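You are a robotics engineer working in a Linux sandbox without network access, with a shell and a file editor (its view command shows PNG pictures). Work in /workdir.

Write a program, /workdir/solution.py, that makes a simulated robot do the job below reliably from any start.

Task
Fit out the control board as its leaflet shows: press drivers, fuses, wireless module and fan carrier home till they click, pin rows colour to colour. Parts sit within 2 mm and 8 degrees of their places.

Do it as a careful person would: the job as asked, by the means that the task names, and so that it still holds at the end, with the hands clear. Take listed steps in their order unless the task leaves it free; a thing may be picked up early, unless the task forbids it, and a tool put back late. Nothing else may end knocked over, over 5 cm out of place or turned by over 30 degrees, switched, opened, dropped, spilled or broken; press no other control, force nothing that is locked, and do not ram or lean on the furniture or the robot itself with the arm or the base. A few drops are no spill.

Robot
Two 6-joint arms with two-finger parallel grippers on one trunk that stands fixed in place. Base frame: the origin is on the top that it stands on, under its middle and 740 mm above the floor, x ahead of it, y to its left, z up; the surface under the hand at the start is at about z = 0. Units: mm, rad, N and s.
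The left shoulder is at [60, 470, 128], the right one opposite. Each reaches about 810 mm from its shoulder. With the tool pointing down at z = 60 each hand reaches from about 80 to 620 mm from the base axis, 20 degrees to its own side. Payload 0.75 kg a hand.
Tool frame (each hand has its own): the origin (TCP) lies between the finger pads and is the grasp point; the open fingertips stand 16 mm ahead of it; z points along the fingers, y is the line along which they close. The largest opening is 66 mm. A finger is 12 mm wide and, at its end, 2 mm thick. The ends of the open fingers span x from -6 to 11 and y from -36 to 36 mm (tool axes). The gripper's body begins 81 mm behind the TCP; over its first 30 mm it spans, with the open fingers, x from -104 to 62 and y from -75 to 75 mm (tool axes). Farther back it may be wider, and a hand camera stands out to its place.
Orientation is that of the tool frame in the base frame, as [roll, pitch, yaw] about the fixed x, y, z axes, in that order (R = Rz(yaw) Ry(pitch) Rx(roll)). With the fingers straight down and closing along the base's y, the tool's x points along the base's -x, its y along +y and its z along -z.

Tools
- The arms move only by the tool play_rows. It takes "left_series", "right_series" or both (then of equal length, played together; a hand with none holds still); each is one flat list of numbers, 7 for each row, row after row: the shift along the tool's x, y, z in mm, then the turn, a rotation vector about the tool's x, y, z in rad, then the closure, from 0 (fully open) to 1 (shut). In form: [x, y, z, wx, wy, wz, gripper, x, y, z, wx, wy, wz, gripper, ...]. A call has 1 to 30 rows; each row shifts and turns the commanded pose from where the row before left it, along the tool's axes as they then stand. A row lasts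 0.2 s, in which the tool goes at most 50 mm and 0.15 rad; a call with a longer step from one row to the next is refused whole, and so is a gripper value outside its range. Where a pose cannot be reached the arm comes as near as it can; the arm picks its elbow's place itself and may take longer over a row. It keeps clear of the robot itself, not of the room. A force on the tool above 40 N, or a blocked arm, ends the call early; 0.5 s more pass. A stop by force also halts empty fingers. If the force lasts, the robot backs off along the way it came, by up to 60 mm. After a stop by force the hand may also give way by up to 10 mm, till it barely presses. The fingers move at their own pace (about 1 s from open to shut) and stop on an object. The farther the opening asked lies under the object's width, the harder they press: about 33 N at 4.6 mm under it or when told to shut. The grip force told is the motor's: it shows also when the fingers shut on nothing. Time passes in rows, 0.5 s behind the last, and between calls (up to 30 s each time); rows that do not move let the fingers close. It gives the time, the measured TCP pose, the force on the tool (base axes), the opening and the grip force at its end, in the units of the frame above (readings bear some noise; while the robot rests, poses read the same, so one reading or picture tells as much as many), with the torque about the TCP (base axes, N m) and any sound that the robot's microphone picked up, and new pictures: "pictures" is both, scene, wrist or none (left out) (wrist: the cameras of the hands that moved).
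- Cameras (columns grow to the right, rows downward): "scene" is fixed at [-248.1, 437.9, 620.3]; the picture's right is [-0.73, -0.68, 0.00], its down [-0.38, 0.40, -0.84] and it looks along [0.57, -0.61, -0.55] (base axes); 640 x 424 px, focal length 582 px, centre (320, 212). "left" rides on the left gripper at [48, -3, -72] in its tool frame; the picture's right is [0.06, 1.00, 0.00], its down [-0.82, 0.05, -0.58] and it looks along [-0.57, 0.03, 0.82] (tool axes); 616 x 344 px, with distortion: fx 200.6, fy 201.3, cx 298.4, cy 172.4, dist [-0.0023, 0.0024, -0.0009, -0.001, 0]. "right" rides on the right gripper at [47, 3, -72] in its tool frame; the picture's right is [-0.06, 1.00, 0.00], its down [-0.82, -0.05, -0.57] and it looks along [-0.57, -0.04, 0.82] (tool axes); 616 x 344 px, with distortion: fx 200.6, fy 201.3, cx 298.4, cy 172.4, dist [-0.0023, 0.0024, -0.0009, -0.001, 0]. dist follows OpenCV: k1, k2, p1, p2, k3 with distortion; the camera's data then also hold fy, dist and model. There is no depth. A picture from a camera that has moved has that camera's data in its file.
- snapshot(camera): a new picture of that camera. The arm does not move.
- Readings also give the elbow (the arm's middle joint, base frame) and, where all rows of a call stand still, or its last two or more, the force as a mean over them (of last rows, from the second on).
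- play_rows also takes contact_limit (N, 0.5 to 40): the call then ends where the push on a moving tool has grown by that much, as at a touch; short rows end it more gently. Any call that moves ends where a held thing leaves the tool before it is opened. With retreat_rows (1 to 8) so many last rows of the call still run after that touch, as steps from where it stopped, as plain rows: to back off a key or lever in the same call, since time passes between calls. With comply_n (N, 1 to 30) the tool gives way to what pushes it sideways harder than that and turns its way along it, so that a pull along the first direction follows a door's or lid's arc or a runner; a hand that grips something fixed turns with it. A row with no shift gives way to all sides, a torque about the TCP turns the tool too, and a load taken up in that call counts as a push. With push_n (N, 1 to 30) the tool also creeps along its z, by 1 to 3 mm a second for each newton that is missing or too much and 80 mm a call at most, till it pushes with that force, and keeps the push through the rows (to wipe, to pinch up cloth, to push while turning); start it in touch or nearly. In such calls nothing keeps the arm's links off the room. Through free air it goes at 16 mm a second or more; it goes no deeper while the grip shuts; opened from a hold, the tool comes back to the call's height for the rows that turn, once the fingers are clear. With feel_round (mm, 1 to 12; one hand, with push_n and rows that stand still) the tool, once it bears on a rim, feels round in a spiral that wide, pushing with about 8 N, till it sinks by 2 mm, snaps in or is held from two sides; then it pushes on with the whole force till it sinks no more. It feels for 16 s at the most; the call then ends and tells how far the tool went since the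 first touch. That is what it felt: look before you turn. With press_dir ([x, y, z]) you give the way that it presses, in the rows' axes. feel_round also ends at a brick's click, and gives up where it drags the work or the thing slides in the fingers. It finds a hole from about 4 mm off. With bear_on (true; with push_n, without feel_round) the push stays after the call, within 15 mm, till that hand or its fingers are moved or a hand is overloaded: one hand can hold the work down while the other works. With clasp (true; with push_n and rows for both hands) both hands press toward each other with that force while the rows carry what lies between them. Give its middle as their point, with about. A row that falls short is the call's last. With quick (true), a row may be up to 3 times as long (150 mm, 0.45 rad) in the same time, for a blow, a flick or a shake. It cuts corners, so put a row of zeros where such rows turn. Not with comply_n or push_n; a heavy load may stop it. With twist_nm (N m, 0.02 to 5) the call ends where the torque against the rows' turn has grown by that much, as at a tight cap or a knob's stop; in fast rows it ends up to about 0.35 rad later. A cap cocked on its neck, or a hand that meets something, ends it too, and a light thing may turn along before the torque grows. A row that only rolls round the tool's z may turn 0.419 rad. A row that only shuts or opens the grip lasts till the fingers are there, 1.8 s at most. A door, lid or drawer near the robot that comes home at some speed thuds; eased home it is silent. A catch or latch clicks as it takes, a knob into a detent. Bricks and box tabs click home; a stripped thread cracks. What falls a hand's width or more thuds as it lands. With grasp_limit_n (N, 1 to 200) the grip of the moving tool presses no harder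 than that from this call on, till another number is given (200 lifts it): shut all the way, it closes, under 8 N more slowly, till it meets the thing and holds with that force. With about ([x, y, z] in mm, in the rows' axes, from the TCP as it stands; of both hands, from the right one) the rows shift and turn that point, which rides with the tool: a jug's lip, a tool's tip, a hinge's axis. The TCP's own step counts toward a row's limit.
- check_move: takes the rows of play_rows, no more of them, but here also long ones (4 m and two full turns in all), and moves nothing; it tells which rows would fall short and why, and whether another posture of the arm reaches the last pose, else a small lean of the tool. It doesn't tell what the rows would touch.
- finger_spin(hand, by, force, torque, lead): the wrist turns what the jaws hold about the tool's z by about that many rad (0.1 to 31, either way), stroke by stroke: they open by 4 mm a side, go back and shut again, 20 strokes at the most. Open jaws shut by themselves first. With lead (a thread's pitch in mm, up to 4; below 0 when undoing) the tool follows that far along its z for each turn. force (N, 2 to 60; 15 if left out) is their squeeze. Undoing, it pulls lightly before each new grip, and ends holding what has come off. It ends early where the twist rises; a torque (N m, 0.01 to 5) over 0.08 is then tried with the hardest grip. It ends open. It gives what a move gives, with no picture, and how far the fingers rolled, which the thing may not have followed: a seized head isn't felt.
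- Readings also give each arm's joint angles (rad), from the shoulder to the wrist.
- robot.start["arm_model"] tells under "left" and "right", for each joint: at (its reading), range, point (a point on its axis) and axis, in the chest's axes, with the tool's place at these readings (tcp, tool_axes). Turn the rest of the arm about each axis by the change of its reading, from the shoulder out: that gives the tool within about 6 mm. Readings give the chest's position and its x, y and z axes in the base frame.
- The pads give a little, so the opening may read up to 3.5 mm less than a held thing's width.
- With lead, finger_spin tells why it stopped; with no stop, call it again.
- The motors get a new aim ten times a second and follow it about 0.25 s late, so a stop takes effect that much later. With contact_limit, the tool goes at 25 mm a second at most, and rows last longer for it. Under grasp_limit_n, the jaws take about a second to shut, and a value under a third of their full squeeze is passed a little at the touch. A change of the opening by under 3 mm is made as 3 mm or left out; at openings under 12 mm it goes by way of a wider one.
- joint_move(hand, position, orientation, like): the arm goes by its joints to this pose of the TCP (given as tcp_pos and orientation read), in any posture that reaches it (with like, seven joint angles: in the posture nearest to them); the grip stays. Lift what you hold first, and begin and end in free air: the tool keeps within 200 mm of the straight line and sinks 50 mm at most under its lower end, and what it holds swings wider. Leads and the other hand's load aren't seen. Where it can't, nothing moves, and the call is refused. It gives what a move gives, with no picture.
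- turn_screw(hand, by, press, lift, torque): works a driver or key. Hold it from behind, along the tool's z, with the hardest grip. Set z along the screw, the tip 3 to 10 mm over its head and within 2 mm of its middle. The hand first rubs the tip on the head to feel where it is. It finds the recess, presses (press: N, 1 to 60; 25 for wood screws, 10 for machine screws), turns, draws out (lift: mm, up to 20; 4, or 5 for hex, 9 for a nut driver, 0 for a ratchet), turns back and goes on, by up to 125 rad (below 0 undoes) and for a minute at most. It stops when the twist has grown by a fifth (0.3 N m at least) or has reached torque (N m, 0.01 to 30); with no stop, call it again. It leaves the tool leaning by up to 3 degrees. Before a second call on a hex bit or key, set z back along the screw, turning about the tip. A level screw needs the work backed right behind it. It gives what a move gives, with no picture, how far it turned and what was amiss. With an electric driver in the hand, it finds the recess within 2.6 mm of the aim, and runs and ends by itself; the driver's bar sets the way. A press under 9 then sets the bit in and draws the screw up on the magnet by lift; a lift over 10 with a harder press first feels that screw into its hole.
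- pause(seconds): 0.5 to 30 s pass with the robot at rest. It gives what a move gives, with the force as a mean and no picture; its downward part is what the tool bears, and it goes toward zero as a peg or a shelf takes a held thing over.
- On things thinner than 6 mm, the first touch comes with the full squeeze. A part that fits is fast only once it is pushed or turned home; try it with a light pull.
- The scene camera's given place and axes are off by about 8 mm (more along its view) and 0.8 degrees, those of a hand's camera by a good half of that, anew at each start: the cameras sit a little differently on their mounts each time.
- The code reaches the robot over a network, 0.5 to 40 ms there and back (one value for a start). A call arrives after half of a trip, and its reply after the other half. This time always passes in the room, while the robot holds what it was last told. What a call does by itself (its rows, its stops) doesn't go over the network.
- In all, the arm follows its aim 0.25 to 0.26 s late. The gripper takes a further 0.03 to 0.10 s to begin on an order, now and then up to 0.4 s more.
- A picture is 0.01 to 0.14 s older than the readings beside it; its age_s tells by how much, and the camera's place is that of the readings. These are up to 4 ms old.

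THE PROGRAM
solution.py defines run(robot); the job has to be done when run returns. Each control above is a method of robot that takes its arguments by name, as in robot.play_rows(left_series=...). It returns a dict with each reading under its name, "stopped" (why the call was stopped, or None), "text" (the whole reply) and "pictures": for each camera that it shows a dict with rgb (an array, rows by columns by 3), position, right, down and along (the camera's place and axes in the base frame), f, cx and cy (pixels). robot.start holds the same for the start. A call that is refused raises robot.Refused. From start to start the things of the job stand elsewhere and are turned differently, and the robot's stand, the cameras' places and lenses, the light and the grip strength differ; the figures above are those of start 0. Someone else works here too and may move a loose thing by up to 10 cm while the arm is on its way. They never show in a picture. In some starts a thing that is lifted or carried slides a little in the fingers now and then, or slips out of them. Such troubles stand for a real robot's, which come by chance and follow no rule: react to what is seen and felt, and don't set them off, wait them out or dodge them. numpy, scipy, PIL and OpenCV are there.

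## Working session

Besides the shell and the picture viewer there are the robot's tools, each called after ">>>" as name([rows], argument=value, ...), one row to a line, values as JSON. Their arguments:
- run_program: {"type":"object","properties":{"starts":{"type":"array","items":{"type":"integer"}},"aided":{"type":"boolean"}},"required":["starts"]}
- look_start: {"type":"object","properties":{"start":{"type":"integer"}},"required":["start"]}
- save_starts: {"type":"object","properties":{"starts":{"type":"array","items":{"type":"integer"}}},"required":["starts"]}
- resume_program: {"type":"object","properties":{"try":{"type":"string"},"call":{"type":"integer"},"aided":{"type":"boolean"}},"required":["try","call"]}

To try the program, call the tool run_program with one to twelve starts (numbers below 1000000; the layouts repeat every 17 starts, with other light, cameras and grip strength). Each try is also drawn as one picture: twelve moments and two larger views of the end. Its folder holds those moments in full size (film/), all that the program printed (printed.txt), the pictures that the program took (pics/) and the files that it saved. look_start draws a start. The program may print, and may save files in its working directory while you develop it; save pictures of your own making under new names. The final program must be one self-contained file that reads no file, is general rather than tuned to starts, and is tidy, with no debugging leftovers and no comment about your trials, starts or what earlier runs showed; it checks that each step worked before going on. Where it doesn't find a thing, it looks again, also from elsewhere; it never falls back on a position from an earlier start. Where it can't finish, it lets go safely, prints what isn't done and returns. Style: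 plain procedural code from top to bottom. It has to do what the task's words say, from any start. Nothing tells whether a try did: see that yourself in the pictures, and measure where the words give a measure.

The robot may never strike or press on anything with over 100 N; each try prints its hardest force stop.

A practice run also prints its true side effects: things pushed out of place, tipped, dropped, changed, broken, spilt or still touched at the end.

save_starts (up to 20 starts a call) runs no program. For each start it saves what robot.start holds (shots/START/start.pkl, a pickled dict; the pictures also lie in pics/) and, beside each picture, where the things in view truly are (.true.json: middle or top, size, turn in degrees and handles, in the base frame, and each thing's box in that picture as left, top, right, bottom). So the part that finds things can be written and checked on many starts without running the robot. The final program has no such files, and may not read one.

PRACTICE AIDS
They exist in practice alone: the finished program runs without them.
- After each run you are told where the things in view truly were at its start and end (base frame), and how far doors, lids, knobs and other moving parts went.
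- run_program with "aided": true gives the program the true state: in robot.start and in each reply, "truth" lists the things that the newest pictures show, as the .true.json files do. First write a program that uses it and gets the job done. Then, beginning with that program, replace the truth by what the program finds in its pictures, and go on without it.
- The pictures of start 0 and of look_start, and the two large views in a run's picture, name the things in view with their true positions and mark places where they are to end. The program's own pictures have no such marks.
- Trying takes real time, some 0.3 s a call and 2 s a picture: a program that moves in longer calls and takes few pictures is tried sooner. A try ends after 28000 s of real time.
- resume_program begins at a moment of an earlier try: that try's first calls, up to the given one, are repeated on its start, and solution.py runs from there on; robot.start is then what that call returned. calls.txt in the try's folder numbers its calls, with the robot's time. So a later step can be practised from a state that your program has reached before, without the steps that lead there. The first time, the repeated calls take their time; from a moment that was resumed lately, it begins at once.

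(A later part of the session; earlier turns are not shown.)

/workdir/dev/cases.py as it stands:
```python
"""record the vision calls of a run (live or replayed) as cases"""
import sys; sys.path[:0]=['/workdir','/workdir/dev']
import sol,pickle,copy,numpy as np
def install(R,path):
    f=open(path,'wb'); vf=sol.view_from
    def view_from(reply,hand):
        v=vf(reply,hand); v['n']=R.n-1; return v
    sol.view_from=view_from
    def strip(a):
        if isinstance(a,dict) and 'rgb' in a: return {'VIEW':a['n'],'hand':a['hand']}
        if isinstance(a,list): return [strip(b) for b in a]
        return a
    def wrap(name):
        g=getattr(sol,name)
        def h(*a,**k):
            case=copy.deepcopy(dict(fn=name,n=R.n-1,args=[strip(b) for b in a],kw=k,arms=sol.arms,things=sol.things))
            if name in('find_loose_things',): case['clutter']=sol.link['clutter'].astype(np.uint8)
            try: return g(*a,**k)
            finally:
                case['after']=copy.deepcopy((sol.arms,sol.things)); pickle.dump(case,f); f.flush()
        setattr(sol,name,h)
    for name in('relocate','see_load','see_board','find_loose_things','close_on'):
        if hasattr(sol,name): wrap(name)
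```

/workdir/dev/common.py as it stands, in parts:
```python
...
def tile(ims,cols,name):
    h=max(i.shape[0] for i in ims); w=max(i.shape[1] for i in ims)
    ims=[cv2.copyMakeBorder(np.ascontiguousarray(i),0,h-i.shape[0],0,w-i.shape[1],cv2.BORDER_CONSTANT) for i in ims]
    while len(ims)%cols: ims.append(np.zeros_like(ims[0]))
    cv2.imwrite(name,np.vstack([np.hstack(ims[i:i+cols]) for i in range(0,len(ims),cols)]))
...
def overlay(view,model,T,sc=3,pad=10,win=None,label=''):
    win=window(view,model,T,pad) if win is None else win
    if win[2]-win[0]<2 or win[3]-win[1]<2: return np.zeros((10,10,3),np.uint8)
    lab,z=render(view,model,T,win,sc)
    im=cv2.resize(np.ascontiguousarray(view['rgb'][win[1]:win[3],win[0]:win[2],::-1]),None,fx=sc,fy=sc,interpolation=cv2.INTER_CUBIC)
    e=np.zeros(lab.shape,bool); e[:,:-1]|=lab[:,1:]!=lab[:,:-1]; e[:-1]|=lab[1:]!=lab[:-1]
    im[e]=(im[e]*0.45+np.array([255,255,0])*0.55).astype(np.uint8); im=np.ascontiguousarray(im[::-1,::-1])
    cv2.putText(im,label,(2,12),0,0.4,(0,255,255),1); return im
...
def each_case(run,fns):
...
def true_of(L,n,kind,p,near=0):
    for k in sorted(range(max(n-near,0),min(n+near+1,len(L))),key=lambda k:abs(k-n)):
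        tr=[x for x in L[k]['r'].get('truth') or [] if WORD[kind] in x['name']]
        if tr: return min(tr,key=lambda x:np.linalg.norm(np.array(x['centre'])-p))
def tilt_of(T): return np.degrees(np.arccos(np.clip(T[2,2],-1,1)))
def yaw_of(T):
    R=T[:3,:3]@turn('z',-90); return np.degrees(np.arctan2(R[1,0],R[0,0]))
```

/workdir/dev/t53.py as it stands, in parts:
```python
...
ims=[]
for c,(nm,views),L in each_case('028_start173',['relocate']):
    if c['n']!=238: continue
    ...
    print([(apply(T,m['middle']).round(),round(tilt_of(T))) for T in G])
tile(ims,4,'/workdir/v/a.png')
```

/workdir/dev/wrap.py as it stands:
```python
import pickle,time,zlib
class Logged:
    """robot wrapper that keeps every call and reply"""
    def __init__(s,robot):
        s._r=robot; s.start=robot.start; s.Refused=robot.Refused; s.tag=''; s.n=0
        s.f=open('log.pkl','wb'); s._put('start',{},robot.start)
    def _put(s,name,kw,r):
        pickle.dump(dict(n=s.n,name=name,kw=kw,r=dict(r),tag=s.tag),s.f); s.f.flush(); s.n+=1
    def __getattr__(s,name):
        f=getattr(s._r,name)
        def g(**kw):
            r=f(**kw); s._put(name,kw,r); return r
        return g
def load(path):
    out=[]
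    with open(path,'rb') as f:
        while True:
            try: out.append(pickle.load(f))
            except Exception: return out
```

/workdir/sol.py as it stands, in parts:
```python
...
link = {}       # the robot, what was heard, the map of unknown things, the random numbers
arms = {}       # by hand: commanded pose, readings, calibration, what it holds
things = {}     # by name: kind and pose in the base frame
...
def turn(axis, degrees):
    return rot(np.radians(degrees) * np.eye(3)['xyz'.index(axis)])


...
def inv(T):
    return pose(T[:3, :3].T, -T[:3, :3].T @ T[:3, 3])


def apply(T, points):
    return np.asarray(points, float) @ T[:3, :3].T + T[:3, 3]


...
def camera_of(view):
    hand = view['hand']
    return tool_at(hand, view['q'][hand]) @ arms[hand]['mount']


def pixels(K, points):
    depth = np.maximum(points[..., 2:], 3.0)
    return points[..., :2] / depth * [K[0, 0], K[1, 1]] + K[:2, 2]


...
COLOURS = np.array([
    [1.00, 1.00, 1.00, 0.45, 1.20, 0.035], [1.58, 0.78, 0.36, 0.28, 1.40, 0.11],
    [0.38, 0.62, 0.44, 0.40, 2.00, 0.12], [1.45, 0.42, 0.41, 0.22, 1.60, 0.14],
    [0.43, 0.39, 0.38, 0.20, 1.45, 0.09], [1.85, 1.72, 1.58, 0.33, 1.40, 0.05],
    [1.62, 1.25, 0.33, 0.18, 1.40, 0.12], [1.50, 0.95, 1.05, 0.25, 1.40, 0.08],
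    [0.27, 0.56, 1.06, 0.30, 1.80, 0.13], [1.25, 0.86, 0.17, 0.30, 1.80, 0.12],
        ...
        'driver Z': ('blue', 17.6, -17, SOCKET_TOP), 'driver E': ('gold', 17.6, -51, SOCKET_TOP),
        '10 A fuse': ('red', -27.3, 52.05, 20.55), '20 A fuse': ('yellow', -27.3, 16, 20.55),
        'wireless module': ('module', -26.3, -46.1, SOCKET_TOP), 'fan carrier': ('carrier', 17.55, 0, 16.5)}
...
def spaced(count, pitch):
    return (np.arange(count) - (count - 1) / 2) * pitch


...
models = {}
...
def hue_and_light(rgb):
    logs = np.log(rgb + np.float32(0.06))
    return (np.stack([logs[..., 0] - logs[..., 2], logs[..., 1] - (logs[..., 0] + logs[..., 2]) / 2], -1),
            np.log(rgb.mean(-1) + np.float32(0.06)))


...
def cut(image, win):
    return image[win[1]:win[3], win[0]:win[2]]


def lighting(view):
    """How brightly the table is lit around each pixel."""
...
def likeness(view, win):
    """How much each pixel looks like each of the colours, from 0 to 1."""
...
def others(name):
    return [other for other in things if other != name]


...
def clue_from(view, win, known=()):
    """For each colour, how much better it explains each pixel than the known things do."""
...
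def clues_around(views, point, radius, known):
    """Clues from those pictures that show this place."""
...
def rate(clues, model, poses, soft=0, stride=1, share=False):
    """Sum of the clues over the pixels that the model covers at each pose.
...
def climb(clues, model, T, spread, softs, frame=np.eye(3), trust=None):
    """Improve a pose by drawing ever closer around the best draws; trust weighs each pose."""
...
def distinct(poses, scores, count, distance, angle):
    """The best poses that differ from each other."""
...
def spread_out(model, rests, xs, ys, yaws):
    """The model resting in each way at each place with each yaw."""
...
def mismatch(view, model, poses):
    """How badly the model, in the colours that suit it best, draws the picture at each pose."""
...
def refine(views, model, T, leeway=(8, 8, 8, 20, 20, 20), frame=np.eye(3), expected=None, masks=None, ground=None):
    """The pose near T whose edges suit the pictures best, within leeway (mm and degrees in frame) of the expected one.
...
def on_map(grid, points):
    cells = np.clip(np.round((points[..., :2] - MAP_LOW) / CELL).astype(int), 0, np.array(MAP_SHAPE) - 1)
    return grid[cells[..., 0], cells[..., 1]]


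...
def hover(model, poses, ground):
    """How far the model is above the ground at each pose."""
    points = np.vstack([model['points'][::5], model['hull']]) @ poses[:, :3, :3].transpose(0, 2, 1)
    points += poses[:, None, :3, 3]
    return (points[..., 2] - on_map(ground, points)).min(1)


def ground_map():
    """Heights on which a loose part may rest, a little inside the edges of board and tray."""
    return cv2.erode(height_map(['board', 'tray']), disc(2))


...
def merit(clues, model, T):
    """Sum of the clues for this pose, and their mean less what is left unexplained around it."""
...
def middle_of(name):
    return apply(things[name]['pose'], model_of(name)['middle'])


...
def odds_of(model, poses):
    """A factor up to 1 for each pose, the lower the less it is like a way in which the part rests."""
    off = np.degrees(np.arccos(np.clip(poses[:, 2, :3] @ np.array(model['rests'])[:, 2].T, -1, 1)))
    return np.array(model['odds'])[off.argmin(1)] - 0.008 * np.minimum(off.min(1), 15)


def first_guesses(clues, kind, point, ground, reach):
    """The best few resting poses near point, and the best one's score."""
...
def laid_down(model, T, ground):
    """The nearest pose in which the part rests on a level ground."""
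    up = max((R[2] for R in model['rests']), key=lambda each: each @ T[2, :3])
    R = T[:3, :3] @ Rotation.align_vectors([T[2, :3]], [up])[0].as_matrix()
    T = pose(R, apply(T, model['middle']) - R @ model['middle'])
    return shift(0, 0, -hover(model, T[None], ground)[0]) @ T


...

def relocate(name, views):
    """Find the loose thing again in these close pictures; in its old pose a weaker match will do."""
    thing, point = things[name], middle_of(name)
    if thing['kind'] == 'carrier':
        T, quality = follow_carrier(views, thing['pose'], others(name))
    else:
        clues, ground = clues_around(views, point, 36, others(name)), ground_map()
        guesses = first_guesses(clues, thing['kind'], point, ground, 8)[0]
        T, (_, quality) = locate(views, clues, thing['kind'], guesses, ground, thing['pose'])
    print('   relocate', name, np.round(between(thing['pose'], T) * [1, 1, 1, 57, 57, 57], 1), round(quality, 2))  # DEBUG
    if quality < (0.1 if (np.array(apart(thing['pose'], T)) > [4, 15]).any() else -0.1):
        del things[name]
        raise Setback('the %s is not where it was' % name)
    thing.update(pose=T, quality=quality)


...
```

```bash
cd /workdir/dev && cat > t54.py <<'E'
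from common import *
import io,contextlib
ims=[]
for c,(nm,views),L in each_case('028_start173',['relocate']):
    if nm!='20 A fuse' or c['n']>400: continue
    m=models['yellow']
    ground=ground_map(); clues=clues_around(views,middle_of(nm),36,others(nm))
    best=[]
    for yaw in (42,132):
        T=spread_out(m,[turn('x',180)],[305.],[-70.],[yaw])[0]
        for k in range(2): T=climb(clues,m,T,[3,3,0,0,0,5],[1.5,1.5,0,0,0])
        T=refine(views,m,T,(8, 8, 0.7, 0.3, 0.3, 20))
        best.append(T)
    with contextlib.redirect_stdout(io.StringIO()):
        try: relocate(nm,views)
        except Setback: pass
    poses,merits,odds=link['found']
    allp=np.array(best+list(poses))
    mm=np.array([mismatch(v,m,allp) for v in views])
    print(c['n'],len(views))
    for i,T in enumerate(allp):
        print('  ',apply(T,m['middle']).round(1),'tilt %3.0f yaw %4.0f'%(tilt_of(T),yaw_of(T)),np.round(merit(clues,m,T),2),mm[:,i].round(),mm[:,i].sum().round())
    if c['n'] in(238,):
        for v in views[:2]:
            p=pixels(v['K'],apply(inv(camera_of(v)),[305,-70,8])).astype(int); win=np.clip(np.r_[p-36,p+36],0,[616,344,616,344])
            ims+=[cv2.resize(np.ascontiguousarray(cut(v['rgb'],win)[::-1,::-1,::-1]),None,fx=4,fy=4,interpolation=cv2.INTER_CUBIC)]+[overlay(v,m,inv(camera_of(v))@T,4,win=win) for T in (best[0],best[1],poses[(merits[:,0]*odds).argmax()])]
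tile(ims,4,'/workdir/v/a.png')
E
python t54.py
```

```text
238 2
   [304.3 -71.2   9.8] tilt 180 yaw   47 [104.26   0.06] [1617.  681.] 2298.0
   [303.9 -71.9   9.8] tilt 180 yaw -139 [99.14  0.05] [1521.  702.] 2223.0
   [304.4 -73.7   2.5] tilt  90 yaw   46 [172.67   0.1 ] [1576.  876.] 2452.0
   [303.9 -74.1   5.9] tilt 111 yaw   47 [162.39   0.09] [1656.  876.] 2532.0
   [304.2 -73.6   2.5] tilt  90 yaw -127 [167.87   0.1 ] [1595.  869.] 2464.0
   [301.7 -74.2   6.5] tilt  75 yaw -116 [69.65 -0.03] [1781.  876.] 2657.0
   [303.7 -71.3   9.4] tilt   0 yaw   41 [157.32   0.13] [1733.  667.] 2399.0
   [305.6 -72.5   9.9] tilt  14 yaw   41 [130.71   0.08] [1714.  708.] 2422.0
   [303.3 -72.9   9.5] tilt   0 yaw -139 [130.49   0.08] [1764.  736.] 2500.0
   [302.7 -72.2   8.8] tilt   5 yaw -139 [166.06   0.15] [1708.  678.] 2387.0
263 2
   [303.4 -71.5   9.7] tilt 180 yaw   42 [114.32   0.09] [1298.  592.] 1890.0
   [303.6 -71.6   9.7] tilt 180 yaw -138 [99.81  0.07] [1291.  597.] 1888.0
   [301.1 -72.4   4.4] tilt  90 yaw -140 [70.85 -0.01] [1591.  718.] 2309.0
   [300.2 -75.2   5.9] tilt  83 yaw -132 [22.11 -0.09] [1593.  804.] 2396.0
   [301.6 -72.4   4.3] tilt  90 yaw   42 [94.73  0.02] [1589.  748.] 2337.0
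   [300.9 -74.8   5.7] tilt  84 yaw   50 [43.64 -0.06] [1596.  808.] 2404.0
   [303.9 -72.1   9.5] tilt   0 yaw -138 [103.05   0.05] [1502.  669.] 2171.0
   [306.3 -72.7   9.9] tilt  11 yaw -139 [69.47 -0.01] [1445.  648.] 2093.0
   [303.5 -72.9   9.5] tilt   0 yaw -137 [91.53  0.02] [1515.  652.] 2167.0
   [304.9 -72.8   9.4] tilt  11 yaw -137 [107.62   0.06] [1438.  686.] 2124.0
288 2
   [303.3 -71.4   9.6] tilt 180 yaw   42 [137.31   0.12] [1258.  618.] 1876.0
   [304.  -71.8   9.9] tilt 180 yaw -139 [98.14  0.05] [1244.  729.] 1973.0
   [304.1 -72.2   2.5] tilt  90 yaw -119 [181.73   0.11] [1361.  893.] 2254.0
   [304.5 -72.3   3.2] tilt  80 yaw -116 [177.53   0.11] [1434.  894.] 2328.0
   [304.2 -72.7   2.5] tilt  90 yaw   59 [181.42   0.12] [1342.  896.] 2238.0
   [304.3 -72.7   5.4] tilt  97 yaw   61 [169.58   0.11] [1310.  903.] 2213.0
   [304.5 -69.1   9.5] tilt   0 yaw -140 [106.36   0.07] [1493.  604.] 2096.0
   [302.8 -72.1   8.8] tilt   9 yaw -137 [171.57   0.16] [1329.  729.] 2057.0
   [305.  -68.8   9.5] tilt   0 yaw -139 [90.64  0.05] [1474.  610.] 2085.0
   [303.2 -70.8   8.9] tilt   9 yaw -137 [187.65   0.2 ] [1361.  679.] 2040.0
313 2
   [303.2 -71.    9.6] tilt 180 yaw   42 [141.5    0.13] [1180.  676.] 1856.0
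   [303.5 -71.5   9.8] tilt 180 yaw -138 [111.36   0.07] [1199.  725.] 1924.0
   [302.5 -72.1   2.2] tilt  90 yaw   54 [123.28   0.05] [1339.  888.] 2227.0
   [304.9 -74.1   7.5] tilt 113 yaw   62 [126.46   0.07] [1318.  944.] 2262.0
   [302.2 -71.5   2.2] tilt  90 yaw -121 [100.36   0.03] [1297.  865.] 2162.0
   [304.7 -73.9   6.9] tilt 107 yaw -119 [127.41   0.07] [1313.  939.] 2252.0
   [306.1 -72.8  10.2] tilt   0 yaw   41 [68.55 -0.02] [1287.  658.] 1945.0
   [302.4 -71.3   9.3] tilt  16 yaw   48 [81.99  0.  ] [1461.  733.] 2194.0
   [306.3 -72.6  10.2] tilt   0 yaw -139 [66.15 -0.02] [1292.  655.] 1946.0
   [303.6 -72.9   9.5] tilt  13 yaw -134 [124.56   0.07] [1387.  690.] 2077.0
314 3
   [301.8 -70.4   9.5] tilt 180 yaw   42 [238.66   0.14] [906. 515. 583.] 2004.0
   [302.4 -70.8   9.5] tilt 180 yaw -138 [224.77   0.12] [1010.  470.  736.] 2215.0
   [304.8 -73.    2.6] tilt  90 yaw   55 [277.12   0.11] [1298.  885.  950.] 3133.0
   [306.3 -74.5   9.5] tilt 113 yaw   60 [189.02   0.06] [1237.  908.  875.] 3020.0
   [304.6 -72.9   2.5] tilt  90 yaw -125 [283.24   0.11] [1297.  884.  961.] 3141.0
   [306.6 -74.6   9.8] tilt 114 yaw -119 [165.37   0.04] [1234.  904.  854.] 2992.0
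   [304.5 -72.    9.7] tilt   0 yaw -138 [208.79   0.07] [1323.  729.  840.] 2893.0
   [304.9 -72.9   9.2] tilt  18 yaw -141 [228.2    0.09] [1258.  648.  832.] 2738.0
   [304.2 -72.2   9.6] tilt   0 yaw -137 [214.85   0.08] [1326.  732.  839.] 2896.0
   [304.  -73.6   9.7] tilt  18 yaw -139 [248.96   0.1 ] [1335.  643.  829.] 2807.0
344 2
   [304.8 -71.7   9.6] tilt 180 yaw   53 [45.85 -0.03] [1438.  765.] 2203.0
   [303.7 -71.3   9.7] tilt 180 yaw -138 [102.06   0.08] [1374.  757.] 2132.0
   [304.2 -73.4   2.5] tilt  90 yaw -125 [141.36   0.08] [1497.  983.] 2480.0
   [300.8 -74.7   6.4] tilt  84 yaw -117 [19.94 -0.09] [1629.  975.] 2604.0
   [302.4 -72.6   4.6] tilt  90 yaw -134 [127.47   0.06] [1593.  969.] 2562.0
   [303.5 -75.    5.9] tilt  77 yaw -140 [113.3    0.04] [1639.  975.] 2615.0
   [304.8 -73.8   2.8] tilt  90 yaw   51 [147.07   0.09] [1490.  987.] 2476.0
   [302.6 -73.6   6.9] tilt 112 yaw   44 [135.16   0.06] [1571.  969.] 2540.0
   [304.1 -74.8   9.7] tilt   0 yaw   45 [43.06 -0.07] [1530.  709.] 2240.0
   [307.2 -73.5   9.9] tilt  12 yaw   41 [44.21 -0.05] [1463.  726.] 2189.0
372 2
   [302.8 -71.5   9.4] tilt 180 yaw   42 [151.05   0.15] [1278.  664.] 1942.0
   [303.1 -71.5   9.5] tilt 180 yaw -138 [138.86   0.14] [1329.  697.] 2026.0
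   [304.9 -73.8   2.7] tilt  90 yaw   52 [170.61   0.11] [1427.  974.] 2401.0
   [300.4 -75.8   5.8] tilt  79 yaw   60 [ 0.03 -0.11] [1589.  988.] 2577.0
   [305.1 -73.7   2.6] tilt  90 yaw -127 [166.44   0.11] [1422.  971.] 2393.0
   [304.7 -73.6   6.5] tilt 114 yaw -119 [147.18   0.1 ] [1415.  973.] 2388.0
   [307.5 -71.4  10.2] tilt   0 yaw -142 [32.11 -0.07] [1538.  737.] 2275.0
   [304.5 -75.7   9.7] tilt  19 yaw -135 [82.07  0.01] [1582.  865.] 2447.0
   [307.6 -70.6  10.1] tilt   0 yaw   38 [27.97 -0.07] [1532.  773.] 2305.0
   [307.7 -72.7   9.9] tilt   9 yaw   38 [42.71 -0.06] [1545.  723.] 2267.0
```

View /workdir/v/a.png

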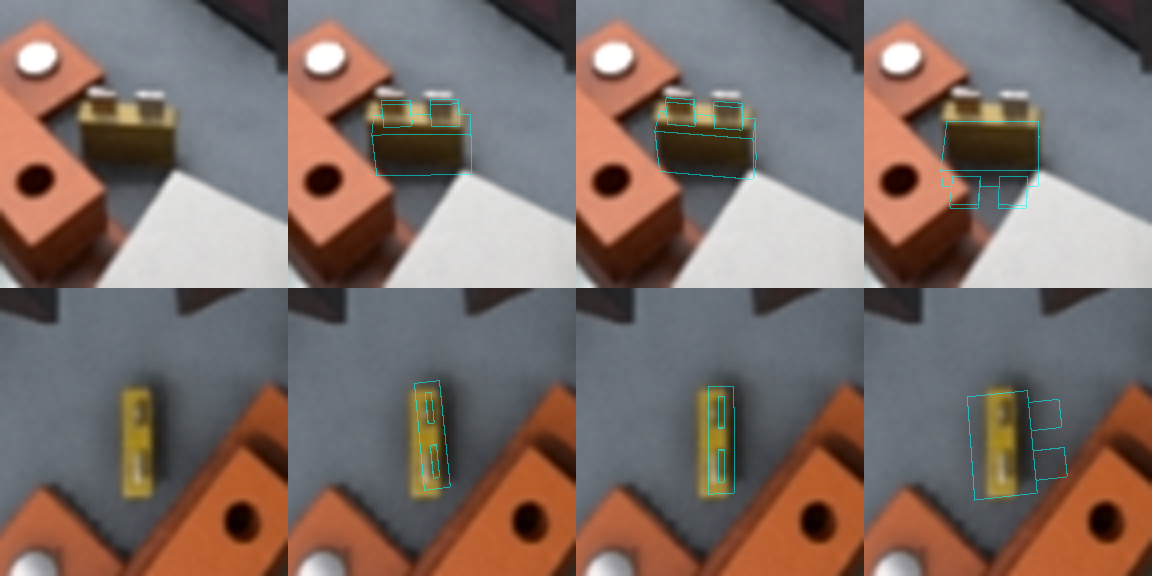

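```bash
cd /workdir/dev && cat > t55.py <<'E'
from common import *
ims=[]
for c,(nm,views),L in each_case('028_start173',['relocate']):
    if c['n']!=238: continue
    m=models['yellow']
    for v in views:
        print(v['hand'],arms[v['hand']]['table'],camera_of(v)[:3,3])
        p=pixels(v['K'],apply(inv(camera_of(v)),[303,-70,8])).astype(int); win=np.clip(np.r_[p-30,p+30],0,[616,344,616,344])
        cl=clue_from(v,win,others(nm)); lk=likeness(v,win)
        big=lambda a:cv2.resize(np.ascontiguousarray(a[::-1,::-1]),None,fx=4,fy=4,interpolation=cv2.INTER_NEAREST)
        sg=lambda a:big((np.dstack([np.clip(-a,0,1),np.clip(a,0,1),np.clip(a,0,1)])*255).astype(np.uint8))
        ims+=[big(cut(v['rgb'],win)[...,::-1]),sg(cl['maps'][YELLOW]),sg(cl['maps'][STEEL]),sg(cl['maps'][TABLE]),sg(lk[BLACK])]
        rgb=cut(v['rgb'],win)/arms[v['hand']]['table']/cut(lighting(v),win)[...,None]
        for r in range(18,42,2): print(r,cut(v['rgb'],win)[r,30],rgb[r,30],hue_and_light(rgb[r,30])[0],lk[YELLOW,r,30].round(2),lk[:,r,30].argmax())
print(hue_and_light(COLOURS[YELLOW,:3]))
tile(ims,5,'/workdir/v/a.png')
E
python t55.py
```

```text
right [111. 119. 129.] [ 386.43 -135.74  135.93]
18 [53 55 57] [0.44 0.43 0.41] [0.07 0.01] 0.0 4
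20 [42 41 43] [0.35 0.32 0.31] [ 0.11 -0.03] 0.0 4
22 [39 34 29] [0.32 0.26 0.21] [0.36 0.01] 0.01 12
24 [42 29 13] [0.35 0.22 0.09] [0.98 0.13] 0.37 1
26 [48 32 12] [0.4  0.25 0.09] [1.15 0.17] 0.37 9
28 [62 44 19] [0.51 0.34 0.14] [1.08 0.18] 0.44 9
30 [68 48 17] [0.56 0.37 0.12] [1.23 0.25] 0.52 9
32 [111  90  48] [0.91 0.69 0.34] [0.89 0.19] 0.67 6
34 [179 158 109] [1.47 1.21 0.77] [0.61 0.12] 0.81 12
36 [149 130  91] [1.22 1.   0.64] [0.6  0.11] 0.08 12
38 [105  97  85] [0.86 0.74 0.6 ] [0.33 0.03] 0.01 12
40 [182 185 188] [1.49 1.42 1.33] [0.11 0.01] 0.02 11
right [111. 119. 129.] [303.24 -69.7  174.71]
18 [167 143  68] [1.77 1.42 0.62] [0.99 0.28] 0.93 9
20 [184 165 121] [1.95 1.63 1.1 ] [0.55 0.1 ] 0.82 12
22 [160 145 108] [1.69 1.43 0.98] [0.52 0.1 ] 0.76 12
24 [152 136  95] [1.6  1.33 0.86] [0.59 0.12] 0.85 12
26 [148 127  63] [1.55 1.24 0.57] [0.94 0.26] 0.92 9
28 [158 129  33] [1.65 1.26 0.3 ] [1.57 0.52] 1.0 6
30 [161 131  28] [1.68 1.27 0.25] [1.72 0.6 ] 0.99 6
32 [151 126  46] [1.57 1.22 0.41] [1.24 0.38] 0.98 9
34 [114  96  45] [1.18 0.93 0.4 ] [0.99 0.27] 0.9 6
36 [134 117  75] [1.38 1.13 0.67] [0.69 0.15] 0.38 12
38 [117  98  46] [1.2  0.94 0.41] [1.   0.26] 0.9 9
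40 [146 121  41] [1.5  1.16 0.36] [1.31 0.41] 0.98 9
(array([1.46, 0.48]), np.float64(0.11926341963648826))
```

View /workdir/v/a.png

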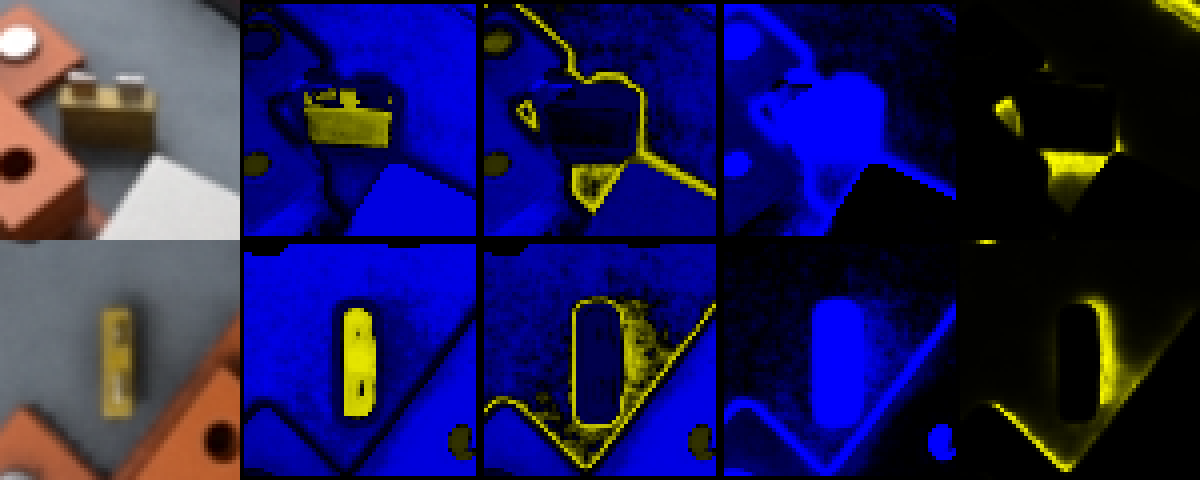

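```bash
cd /workdir/dev && cat > t54.py <<'E'
from common import *
import io,contextlib
ims=[]
for c,(nm,views),L in each_case('028_start173',['relocate']):
    if nm!='20 A fuse' or c['n']>400: continue
    m=models['yellow']
    ground=ground_map(); clues=clues_around(views,middle_of(nm),36,others(nm))
    best=[]
    T=spread_out(m,[turn('x',180)],[302.],[-70.],[132])[0]
    for k in range(2): T=climb(clues,m,T,[2,2,0,0,0,5],[1.5,1.5,0,0,0])
    best=[T,refine(views,m,T,(8, 8, 0.7, 0.3, 0.3, 20))]
    T2=climb(clues,m,T,[1,1,1,5,5,5],[0]*5); best+=[T2,refine(views,m,T2,ground=ground)]
    G,_=first_guesses(clues,'yellow',middle_of(nm),ground,8)
    allp=np.array(best+G)
    mm=np.array([mismatch(v,m,allp) for v in views])
    print(c['n'],len(views),middle_of(nm))
    for i,T in enumerate(allp):
        print('  ',apply(T,m['middle']).round(1),'tilt %3.0f yaw %4.0f'%(tilt_of(T),yaw_of(T)),np.round(merit(clues,m,T),2),rate(clues,m,T[None],1.5,4).round(),hover(m,T[None],ground).round(1),mm[:,i].round(),mm[:,i].sum().round())
    if c['n'] in(238,):
        for v in views[:2]:
            p=pixels(v['K'],apply(inv(camera_of(v)),[305,-70,8])).astype(int); win=np.clip(np.r_[p-28,p+28],0,[616,344,616,344])
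            ims+=[overlay(v,m,inv(camera_of(v))@T,4,win=win) for T in best]
    if c['n']>270: break
tile(ims,4,'/workdir/v/a.png')
E
python t54.py
```

```text
238 2 [302.52 -68.28   8.78]
   [302.5 -71.    9.2] tilt 180 yaw -139 [141.91   0.14] [132.] [-0.] [1417.  454.] 1871.0
   [303.9 -72.    9.9] tilt 180 yaw -139 [95.79  0.04] [102.] [0.6] [1434.  678.] 2112.0
   [301.5 -69.8  10.5] tilt 159 yaw -139 [216.6    0.18] [168.] [-0.4] [1542.  596.] 2138.0
   [301.4 -69.6   9.7] tilt 164 yaw -138 [204.56   0.17] [159.] [-0.] [1489.  550.] 2039.0
   [306.5 -72.3   2.4] tilt  90 yaw -110 [153.86   0.09] [145.] [0.] [1639.  835.] 2475.0
   [302.5 -72.3   2.4] tilt  90 yaw   50 [144.34   0.07] [136.] [0.] [1591.  799.] 2390.0
   [302.5 -72.3   9.2] tilt   0 yaw   30 [151.89   0.11] [154.] [0.] [1630.  631.] 2261.0
   [302.5 -72.3   2.4] tilt  90 yaw -150 [143.6    0.06] [128.] [0.] [1652.  785.] 2437.0
   [302.5 -72.3   9.2] tilt   0 yaw -150 [154.9    0.12] [143.] [0.] [1630.  631.] 2261.0
   [306.5 -68.3   9.5] tilt  90 yaw -105 [118.91   0.11] [126.] [0.] [1605.  547.] 2152.0
263 2 [303.41 -68.52   8.6 ]
   [302.5 -70.9   9.2] tilt 180 yaw -137 [131.09   0.12] [108.] [-0.] [1307.  445.] 1752.0
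   [303.6 -71.4   9.7] tilt 180 yaw -138 [102.75   0.07] [92.] [0.5] [1337.  594.] 1932.0
   [301.5 -69.7  10.3] tilt 161 yaw -138 [179.6    0.14] [128.] [-0.6] [1444.  553.] 1997.0
   [301.6 -70.4   9.7] tilt 170 yaw -135 [140.     0.11] [117.] [-0.3] [1286.  476.] 1763.0
   [303.4 -72.5   2.4] tilt  90 yaw   50 [143.53   0.08] [144.] [0.] [1456.  799.] 2254.0
   [303.4 -72.5   2.4] tilt  90 yaw -150 [135.07   0.06] [126.] [0.] [1453.  776.] 2229.0
   [303.4 -72.5   2.4] tilt  90 yaw -110 [123.91   0.05] [102.] [0.] [1483.  809.] 2292.0
   [307.4 -68.5   9.5] tilt  90 yaw -105 [106.63   0.09] [98.] [0.] [1439.  553.] 1992.0
   [303.4 -72.5   9.2] tilt   0 yaw   30 [111.08   0.05] [103.] [0.] [1489.  632.] 2121.0
   [303.4 -72.5   9.2] tilt   0 yaw -150 [113.56   0.06] [93.] [0.] [1489.  632.] 2121.0
288 2 [303.13 -68.01   8.52]
   [302.5 -70.8   9.2] tilt 180 yaw -138 [151.33   0.16] [134.] [-0.] [1261.  507.] 1768.0
   [303.7 -71.7   9.8] tilt 180 yaw -139 [109.74   0.08] [110.] [0.6] [1314.  729.] 2043.0
   [301.5 -69.6  10.5] tilt 161 yaw -139 [222.46   0.2 ] [171.] [-0.] [1386.  626.] 2012.0
   [301.2 -68.8   9.3] tilt 169 yaw -138 [174.75   0.15] [145.] [-0.2] [1405.  643.] 2048.0
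   [303.1 -72.    2.4] tilt  90 yaw   50 [165.55   0.09] [161.] [0.] [1411.  890.] 2300.0
   [303.1 -72.    2.4] tilt  90 yaw -150 [158.48   0.08] [145.] [0.] [1438.  869.] 2308.0
   [303.1 -72.    9.2] tilt   0 yaw   30 [155.81   0.13] [151.] [0.] [1449.  703.] 2152.0
   [307.1 -72.    2.4] tilt  90 yaw -110 [128.25   0.06] [123.] [0.] [1506.  893.] 2399.0
   [303.1 -72.    9.2] tilt   0 yaw -150 [158.18   0.14] [142.] [0.] [1449.  703.] 2152.0
   [307.1 -68.    9.5] tilt  90 yaw -105 [125.75   0.13] [121.] [0.] [1409.  607.] 2015.0
```

View /workdir/v/a.png

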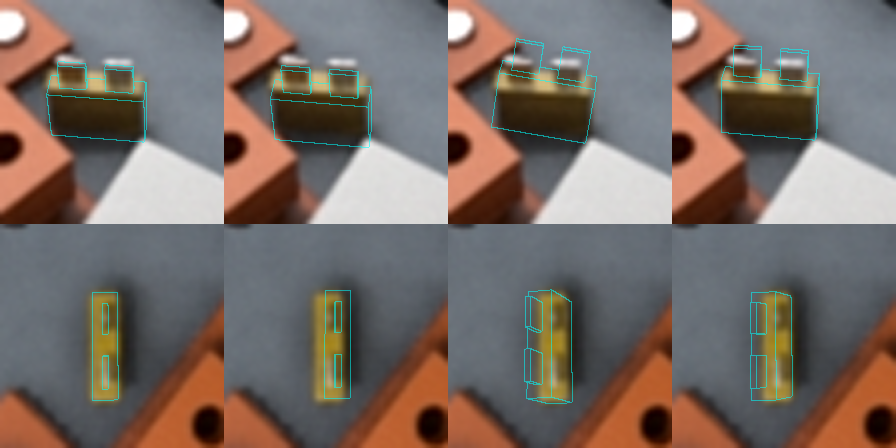

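```bash
cd /workdir/dev && ls -d ../runs/*/cases.pkl | sed 's/.*runs.//;s/.cases.pkl//' | tr '\n' ' '; python - <<'E'
from common import *
L=load('/workdir/runs/028_start173/log.pkl')
for x in L[0]['r']['truth']: print({k:v for k,v in x.items() if k!='boxes'})
E
cat t30.py; cat cases.py | head -0; cat t22.py | head -40
```

```text
018_start0 018_start14 018_start16 018_start3 018_start6 018_start7 019_start0 019_start14 019_start16 019_start3 019_start6 019_start7 020_start1 020_start2 020_start4 020_start5 020_start8 020_start9 021_start10 021_start11 021_start12 021_start13 021_start15 024_start19 024_start22 024_start25 024_start26 024_start29 024_start32 028_start170 028_start171 028_start172 028_start173 028_start174 028_start175 {'name': 'blue motor driver', 'centre': [413.0, 16.0, 7.0], 'size': [15.0, 20.0, 23.0], 'yaw': 66.0, 'tilt': 101, 'foot_top_z': [-2.0, 17.0]}
{'name': 'blue motor driver', 'centre': [152.0, 54.0, 7.0], 'size': [15.0, 20.0, 23.0], 'yaw': -49.0, 'tilt': 101, 'foot_top_z': [-2.0, 17.0]}
{'name': 'blue motor driver', 'centre': [411.0, 101.0, 7.0], 'size': [15.0, 20.0, 23.0], 'yaw': 135.0, 'tilt': 101, 'foot_top_z': [-2.0, 17.0]}
{'name': 'gold motor driver', 'centre': [137.0, -88.0, 7.0], 'size': [15.0, 20.0, 23.0], 'yaw': 76.0, 'tilt': 101, 'foot_top_z': [-2.0, 17.0]}
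{'name': 'red fuse', 'centre': [206.0, 170.0, 3.0], 'size': [19.0, 5.0, 19.0], 'yaw': 74.0, 'tilt': 90, 'foot_top_z': [0.0, 5.0]}
{'name': 'yellow fuse', 'centre': [311.0, -69.0, 9.0], 'size': [19.0, 5.0, 19.0], 'yaw': 42.0, 'tilt': 180, 'foot_top_z': [0.0, 19.0]}
{'name': 'wireless module', 'centre': [336.0, 10.0, 11.0], 'size': [20.0, 25.0, 14.0], 'yaw': 126.0, 'tilt': 18, 'foot_top_z': [0.0, 21.0]}
{'name': 'fan carrier', 'centre': [387.0, -164.0, 24.0], 'size': [180.0, 44.0, 48.0], 'yaw': -73.0, 'tilt': 0, 'foot_top_z': [0.0, 48.0]}
{'name': 'spare gear', 'centre': [281.0, 234.0, 25.0], 'size': [48.0, 47.0, 38.0], 'yaw': -90.0, 'tilt': 0, 'foot_top_z': [6.0, 44.0]}
{'name': 'board leaflet', 'centre': [570.0, -143.0, 133.0], 'size': [420.0, 193.0, 265.0], 'yaw': -88.0, 'tilt': 0, 'foot_top_z': [0.0, 265.0]}
{'name': 'cover nut', 'centre': [281.0, 379.0, 97.0], 'size': [22.0, 22.0, 14.0], 'yaw': -90.0, 'tilt': 0, 'foot_top_z': [90.0, 104.0]}
{'name': 'extruder cover', 'centre': [281.0, 424.0, 85.0], 'size': [112.0, 32.0, 10.0], 'yaw': -90.0, 'tilt': 0, 'foot_top_z': [80.0, 90.0]}
{'name': 'stripped gear', 'centre': [281.0, 413.0, 68.0], 'size': [48.0, 47.0, 38.0], 'yaw': -84.0, 'tilt': 0, 'foot_top_z': [49.0, 87.0]}
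{'name': 'cover nut', 'centre': [281.0, 469.0, 97.0], 'size': [22.0, 22.0, 14.0], 'yaw': -90.0, 'tilt': 0, 'foot_top_z': [90.0, 104.0]}
{'name': 'extruder leaflet', 'centre': [585.0, 424.0, 133.0], 'size': [420.0, 193.0, 265.0], 'yaw': -90.0, 'tilt': 0, 'foot_top_z': [0.0, 265.0]}
from common import *
# t30.py run state name : why no grip
run,st,name=sys.argv[1:4]
build_models()
a,t,c,n=pickle.load(open(f'/workdir/runs/{run}/state_{st}.pkl','rb')); arms.update(a); things.update(t); link.update(clutter=c,random=np.random.default_rng(0))
for k in things: print(k,middle_of(k),'tilt %.0f'%tilt_of(things[k]['pose']),things[k].get('quality'),things[k].get('seated'))
maps=obstacles([name]); T=things[name]['pose']; print(T)
T = shift(0, 0, np.clip(-hover(models[JOBS[name][0]], T[None], ground_map())[0], 0, 3)) @ T
for hand in SIDE:
  for grip in sorted(grips_on(JOBS[name][0], T), key=lambda each: each['cost'])[:int(sys.argv[4]) if len(sys.argv)>4 else 12]:
    tool=T@grip['tool']; poses = np.array([backed(tool, distance) for distance in (0, 8, 20, 45)])
    fingers = np.vstack([finger_points(grip['width'] + 5), finger_points(grip['width'])[:8]])
    print(hand,grip['use'],grip['axis'],'%.1f'%grip['cost'],tool[:3,2],'reach %.2f body %.0f fingers %.1f'%(min(joint_room(hand, U) for U in poses[[0, -1]]),headroom(poses, BODY, maps[2]).min(),headroom(poses, fingers, maps[0]).min()))
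h=np.maximum(height_map(list(things)),link['clutter']); im=cv2.applyColorMap(np.clip(h*2,0,255).astype(np.uint8),cv2.COLORMAP_JET)
p=((middle_of(name)[:2]-MAP_LOW)/CELL).astype(int); cv2.circle(im,(int(p[1]),int(p[0])),8,(255,255,255),1)
cv2.imwrite('/workdir/v/a.png',im[::-1,::-1])
from common import *
# re-run relocate on the cases
run=sys.argv[1]; out=[]
for c,(name,views),L in each_case(run,['relocate']):
    k=things[name]['kind']; old=c['after'][1].get(name,things[name])
    if k=='carrier': continue
    try: 
        so=sys.stdout; sys.stdout=None; relocate(name,views)
    except Setback: pass
    finally: sys.stdout=so
    th=things.get(name,old); T=th['pose']; m=apply(T,models[k]['middle']); t=true_of(L,c['n'],k,m)
    if not t: continue
    P,M,O=link['found']; sc=M[:,0]*O; b=sc.argmax()
    print(run[9:],c['n'],k[0],len(views),(m-t['centre']).round(1),'t%d/%.0f'%(t['tilt'],tilt_of(T)),'y%d/%.0f'%(t['yaw'],yaw_of(T)),'q%.2f/%.2f'%(old['quality'],M[b,1]),'LF'[b%2],'%.2f'%(M[::2,0].max()/M[1::2,0].max()),flush=True)
```

```bash
cd /workdir/dev && cat > t56.py <<'E'
from common import *
import glob
# wide candidate sets with features, for each relocate case
part=int(sys.argv[1]); out=open(f'/workdir/dev/cands{part}.pkl','wb')
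runs=[p.split('/')[-2] for p in sorted(glob.glob('/workdir/runs/*/cases.pkl'),reverse=True) if '/018' not in p]
def resting(model,poses,ground): return -np.minimum((hover(model, poses, ground) / 0.8) ** 2, 25)
for run in runs[part::2]:
  for c,(name,views),L in each_case(run,['relocate']):
    th=things[name]; kind=th['kind']
    if kind=='carrier': continue
    model=models[kind]; point=middle_of(name); ground=ground_map(); clues=clues_around(views,point,36,others(name))
    if not clues: continue
    steps = spaced(5, 4.0)
    poses = spread_out(model, model['rests'], point[0] + steps, point[1] + steps, np.arange(0, 360, 20))
    poses[:, 2, 3] -= np.minimum(hover(model, poses, ground), 0)
    scores = rate(clues, model, poses, 1.5, 4) * odds_of(model, poses)
    G=[(T,'top') for T in distinct(poses, scores, 6, 10, 35)]
    n=len(poses)//6
    for r in range(6):
        T=poses[r*n+scores[r*n:r*n+n].argmax()]
        if not any((T==U).all() for U,_ in G): G.append((T,'rest'))
    gs=[scores[(poses==T).all((1,2))][0] for T,_ in G]
    rs=lambda p:resting(model,p,ground)
    P=np.array([climb(clues, model, T, [2, 2, 1.5, 8, 8, 10], [1.5] * 3 + [0] * 3, trust=lambda p:rs(p)/2+100*odds_of(model,p)) for T,_ in G])
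    S=rate(clues, model, P) * odds_of(model, P)
    C=[]
    sel=distinct(P,S,7,4,20)
    for rank,T in enumerate(sel+[th['pose']]):
        i=[j for j in range(len(P)) if (P[j]==T).all()]
        src=dict(rank=rank,src=G[i[0]][1],gs=gs[i[0]]/max(gs),s=S[i[0]]/S.max()) if i else dict(rank=-1,src='before',gs=1,s=1)
        T = climb(clues, model, T, [1, 1, 1, 5, 5, 5], [0] * 5, trust=rs)
        level = climb(clues, model, laid_down(model, T, ground), [1.5, 1.5, 0, 0, 0, 4], [1.5, 0, 0, 0])
        uneven = np.ptp(on_map(ground, apply(T, model['middle'] + 1.2 * (model['hull'] - model['middle'])))) > 1
        for ty,U in (('L0',level),('L1',refine(views, model, level, (8, 8, 0.7, 0.3, 0.3, 20))),('F0',T),('F1',refine(views, model, T, ground=ground))):
            C.append(dict(src,type=ty,pose=U,uneven=uneven,merit=merit(clues,model,U),odds=odds_of(model,U[None])[0],rest=rs(U[None])[0],hover=hover(model,U[None],ground)[0]))
    try: mm=np.array([mismatch(v,model,[x['pose'] for x in C]) for v in views])
    except Exception as e: print('mm',run,c['n'],e); continue
    for x,m in zip(C,mm.T): x['mm']=m
    t=true_of(L,c['n'],kind,point,2)
    pickle.dump(dict(run=run,n=c['n'],name=name,kind=kind,before=th['pose'],old=c['after'][1].get(name),truth=t,C=C,nv=len(views),hand=views[-1]['hand']),out); out.flush()
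  print(run,flush=True)
E
(nohup python t56.py 0 > r1.txt 2>&1 &) ; (nohup python t56.py 1 > r2.txt 2>&1 &); sleep 100; cat r1.txt r2.txt; ls -la cands*.pkl
```

```text
028_start175
028_start173
028_start174
028_start172
-rw-r--r-- 1 agent agent 671926 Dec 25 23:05 cands0.pkl
-rw-r--r-- 1 agent agent 621937 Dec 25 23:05 cands1.pkl
```

```bash
cd /workdir/dev && grep -n "STOPPED\|nuts\|^==\|HEARD" ../runs/028_start172/dev.txt | head -70; cat r1.txt r2.txt; grep -h "nuts" ../runs/02[0-8]*/dev.txt
```

```text
1:   nuts [305. 447.  -0.] [ 5.07 -0.15]
12:== driver X 0 call 22 cpu 34
40:   HEARD ['heard: snap']
41:   STOPPED right stopped in row 5 (right hand): it sank and bears again, or is held from two sides; the commanded pose is now the measured one 9.2 [-5.6 -5.4 -4.3]
44:== driver Y 0 call 54 cpu 39
60:   HEARD ['heard: snap']
61:   STOPPED right stopped in row 5 (right hand): it sank and bears again, or is held from two sides; the commanded pose is now the measured one 9.2 [5.  7.5 6.3]
64:== driver Z 0 call 92 cpu 43
83:   HEARD ['heard: snap']
84:   STOPPED right stopped in row 5 (right hand): it sank and bears again, or is held from two sides; the commanded pose is now the measured one 9.2 [-2.2 -2.1  3. ]
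87:== driver E 0 call 134 cpu 49
113:   HEARD ['heard: snap']
114:   STOPPED right stopped in row 5 (right hand): it sank and bears again, or is held from two sides; the commanded pose is now the measured one 9.2 [-3.  -4.1 -0.4]
117:== 10 A fuse 0 call 194 cpu 58
141:   HEARD ['heard: snap']
142:   STOPPED right stopped in row 5 (right hand): it sank and bears again, or is held from two sides; the commanded pose is now the measured one 4.1 [-4.6 -8.3 -5.4]
145:== 20 A fuse 0 call 243 cpu 63
161:   HEARD ['heard: snap']
162:   STOPPED right stopped in row 5 (right hand): it sank and bears again, or is held from two sides; the commanded pose is now the measured one 4.1 [-1.  -1.3  1. ]
165:== wireless module 0 call 277 cpu 67
178:   HEARD ['heard: snap']
179:   STOPPED right stopped in row 5 (right hand): it sank and bears again, or is held from two sides; the commanded pose is now the measured one 19.0 [-3.6 -2.9  0.1]
182:== fan carrier 0 call 301 cpu 70
191:   STOPPED right stopped in row 8 (right hand): the held thing left the tool; the commanded pose is now the measured one 0.0 [-4.9 -4.2 -2.4]
193:== fan carrier 1 call 308 cpu 71
214:   STOPPED left stopped in row 13 (left hand): the force on the tool passed its limit at 40 N (the readings are from after the stop); the commanded pose is now the measured one 66.0 [-3.   1.   3.2]
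215:   STOPPED left stopped in row 7 (left hand): the force on the tool passed its limit at 40 N (the readings are from after the stop); the commanded pose is now the measured one 66.0 [-9.1 -0.1 -2.9]
216:   STOPPED left stopped in row 5 (left hand): the force on the tool passed its limit at 52 N (the readings are from after the stop); the commanded pose is now the measured one 65.6 [-5.9  0.7 -3.7]
217:   STOPPED left stopped in row 6 (left hand): the force on the tool passed its limit at 40 N (the readings are from after the stop); the commanded pose is now the measured one 64.9 [-0.4  0.5 -0.5]
218:   STOPPED left stopped in row 27 (left hand): the force on the tool passed its limit at 48 N (the readings are from after the stop); the commanded pose is now the measured one 66.0 [-2.7 -0.1  4.6]
219:   STOPPED left stopped in row 18 (left hand): the force on the tool passed its limit at 59 N (the readings are from after the stop); the commanded pose is now the measured one 65.6 [-6.5  0.2  0.8]
220:   STOPPED left stopped in row 3 (left hand): the force on the tool passed its limit at 58 N (the readings are from after the stop); the commanded pose is now the measured one 65.3 [-3.5  0.   6.4]
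221:   STOPPED left stopped in row 25 (left hand): the force on the tool passed its limit at 60 N (the readings are from after the stop); the commanded pose is now the measured one 65.3 [-3.8  1.6  6.2]
222:   STOPPED left stopped in row 3 (left hand): the force on the tool passed its limit at 49 N (the readings are from after the stop); the commanded pose is now the measured one 64.9 [-5.2  1.   5.9]
223:   STOPPED left stopped in row 29 (left hand): the force on the tool passed its limit at 46 N (the readings are from after the stop); the commanded pose is now the measured one 64.9 [-7.3 -0.3  6.1]
224:   STOPPED left stopped in row 6 (left hand): the force on the tool passed its limit at 48 N (the readings are from after the stop); the commanded pose is now the measured one 66.0 [-6.4  0.1 -1.5]
225:   STOPPED left stopped in row 29 (left hand): the force on the tool passed its limit at 48 N (the readings are from after the stop); the commanded pose is now the measured one 65.3 [-4.9  0.5  5.1]
226:   STOPPED left stopped in row 4 (left hand): the force on the tool passed its limit at 48 N (the readings are from after the stop); the commanded pose is now the measured one 65.3 [-2.9 -1.1  6.2]
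227:   STOPPED left stopped in row 30 (left hand): the force on the tool passed its limit at 50 N (the readings are from after the stop); the commanded pose is now the measured one 64.9 [-4.7 -0.8  6. ]
239:== fan carrier 2 call 353 cpu 110
271:== fan carrier 3 call 380 cpu 149
303:== fan carrier 4 call 410 cpu 187
335:== fan carrier 5 call 438 cpu 228
356:   STOPPED left stopped in row 2 (left hand): the force on the tool passed its limit at 40 N (the readings are from after the stop); the commanded pose is now the measured one 66.0 [-3.1 -1.7 -1.4]
357:   STOPPED left stopped in row 11 (left hand): the force on the tool passed its limit at 64 N (the readings are from after the stop); the commanded pose is now the measured one 66.0 [-3.  -0.2  0.3]
358:   STOPPED left stopped in row 25 (left hand): the force on the tool passed its limit at 54 N (the readings are from after the stop); the commanded pose is now the measured one 65.3 [-2.6  2.3  5. ]
359:   STOPPED left stopped in row 4 (left hand): the force on the tool passed its limit at 56 N (the readings are from after the stop); the commanded pose is now the measured one 64.9 [-3.5  1.3  5.9]
371:== fan carrier 6 call 469 cpu 267
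403:== fan carrier 7 call 494 cpu 303
028_start175
028_start173
028_start171
028_start174
028_start172
028_start170
   nuts [286. 424.   0.] [273.22   0.4 ]
   nuts [379. 357.   0.] [0. 0.]
   nuts [313. 446.  -0.] [ 7.34 -0.16]
   nuts [281. 477.   0.] [278.55   0.43]
   nuts [307. 445.  -0.] [11.08 -0.16]
   nuts [318. 445.   0.] [40.21 -0.12]
   nuts [345. 447.   0.] [19.02 -0.12]
   nuts [303. 487.  -0.] [0. 0.]
   nuts [329. 424.   0.] [228.84   0.31]
   nuts [262. 509.  -0.] [0. 0.]
   nuts [341. 449.   0.] [15.87 -0.1 ]
   nuts [303. 448.  -0.] [ 5.34 -0.05]
   nuts [284. 476.  -0.] [284.41   0.43]
   nuts [308. 446.   0.] [23.11 -0.1 ]
   nuts [317. 445.   0.] [24.63 -0.1 ]
   nuts [332. 424.   0.] [207.13   0.35]
   nuts [306. 450.  -0.] [17.31 -0.06]
   nuts [295. 421.  -0.] [286.22   0.4 ]
   nuts [293. 422.   0.] [272.55   0.41]
   nuts [305. 447.  -0.] [ 5.07 -0.15]
   nuts [275. 425.  -0.] [484.77   0.46]
   nuts [309. 447.  -0.] [14.62 -0.13]
   nuts [280. 477.   0.] [297.4    0.43]
```

```bash
cd /workdir/dev && ls ../shots | tr '\n' ' '; python - <<'E'
import json,glob,collections
for s in range(17):
    seen={}
    for f in glob.glob(f'/workdir/shots/{s}/pics/*.true.json'):
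        d=json.load(open(f)); d=d if isinstance(d,list) else d.get('things',d)
        for x in d:
            if any(w in x['name'] for w in('cover','leaflet','spare')): seen[x['name'],tuple(x['centre'][:2])]=1
    print(s,[(k[0][:14],tuple(map(int,k[1]))) for k in sorted(seen) if 'nut' not in k[0]])
E
```

```text
0 1 10 11 12 13 14 15 16 2 3 4 5 6 7 8 9 0 [('board leaflet', (568, -166)), ('extruder cover', (281, 424)), ('extruder leafl', (585, 424)), ('spare gear', (281, 234))]
1 [('board leaflet', (547, -138)), ('extruder cover', (281, 424)), ('extruder leafl', (585, 424)), ('spare gear', (281, 234))]
2 [('board leaflet', (615, -104)), ('extruder cover', (331, 474)), ('spare gear', (331, 284))]
3 [('board leaflet', (570, -143)), ('extruder leafl', (585, 424)), ('spare gear', (281, 234))]
4 [('board leaflet', (601, -43)), ('extruder cover', (331, 474)), ('spare gear', (331, 284))]
5 [('board leaflet', (546, -166)), ('spare gear', (281, 284))]
6 [('board leaflet', (620, -166)), ('extruder cover', (331, 474)), ('spare gear', (331, 284))]
7 [('board leaflet', (614, -158)), ('extruder cover', (331, 474)), ('spare gear', (331, 284))]
8 [('board leaflet', (635, -106)), ('extruder cover', (331, 474)), ('spare gear', (331, 284))]
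9 [('board leaflet', (544, -203)), ('extruder cover', (331, 474)), ('spare gear', (331, 284))]
10 [('board leaflet', (594, -47)), ('spare gear', (331, 284))]
11 [('board leaflet', (608, -204)), ('spare gear', (331, 284))]
12 [('board leaflet', (615, -245)), ('extruder cover', (331, 424)), ('spare gear', (331, 234))]
13 [('board leaflet', (593, -142)), ('extruder cover', (331, 474)), ('spare gear', (331, 284))]
14 [('board leaflet', (557, -237)), ('extruder leafl', (585, 374)), ('spare gear', (281, 184))]
15 [('board leaflet', (598, -66)), ('extruder cover', (331, 474)), ('spare gear', (331, 284))]
16 [('board leaflet', (534, -212)), ('extruder cover', (281, 424)), ('extruder leafl', (585, 424)), ('spare gear', (281, 234))]
```

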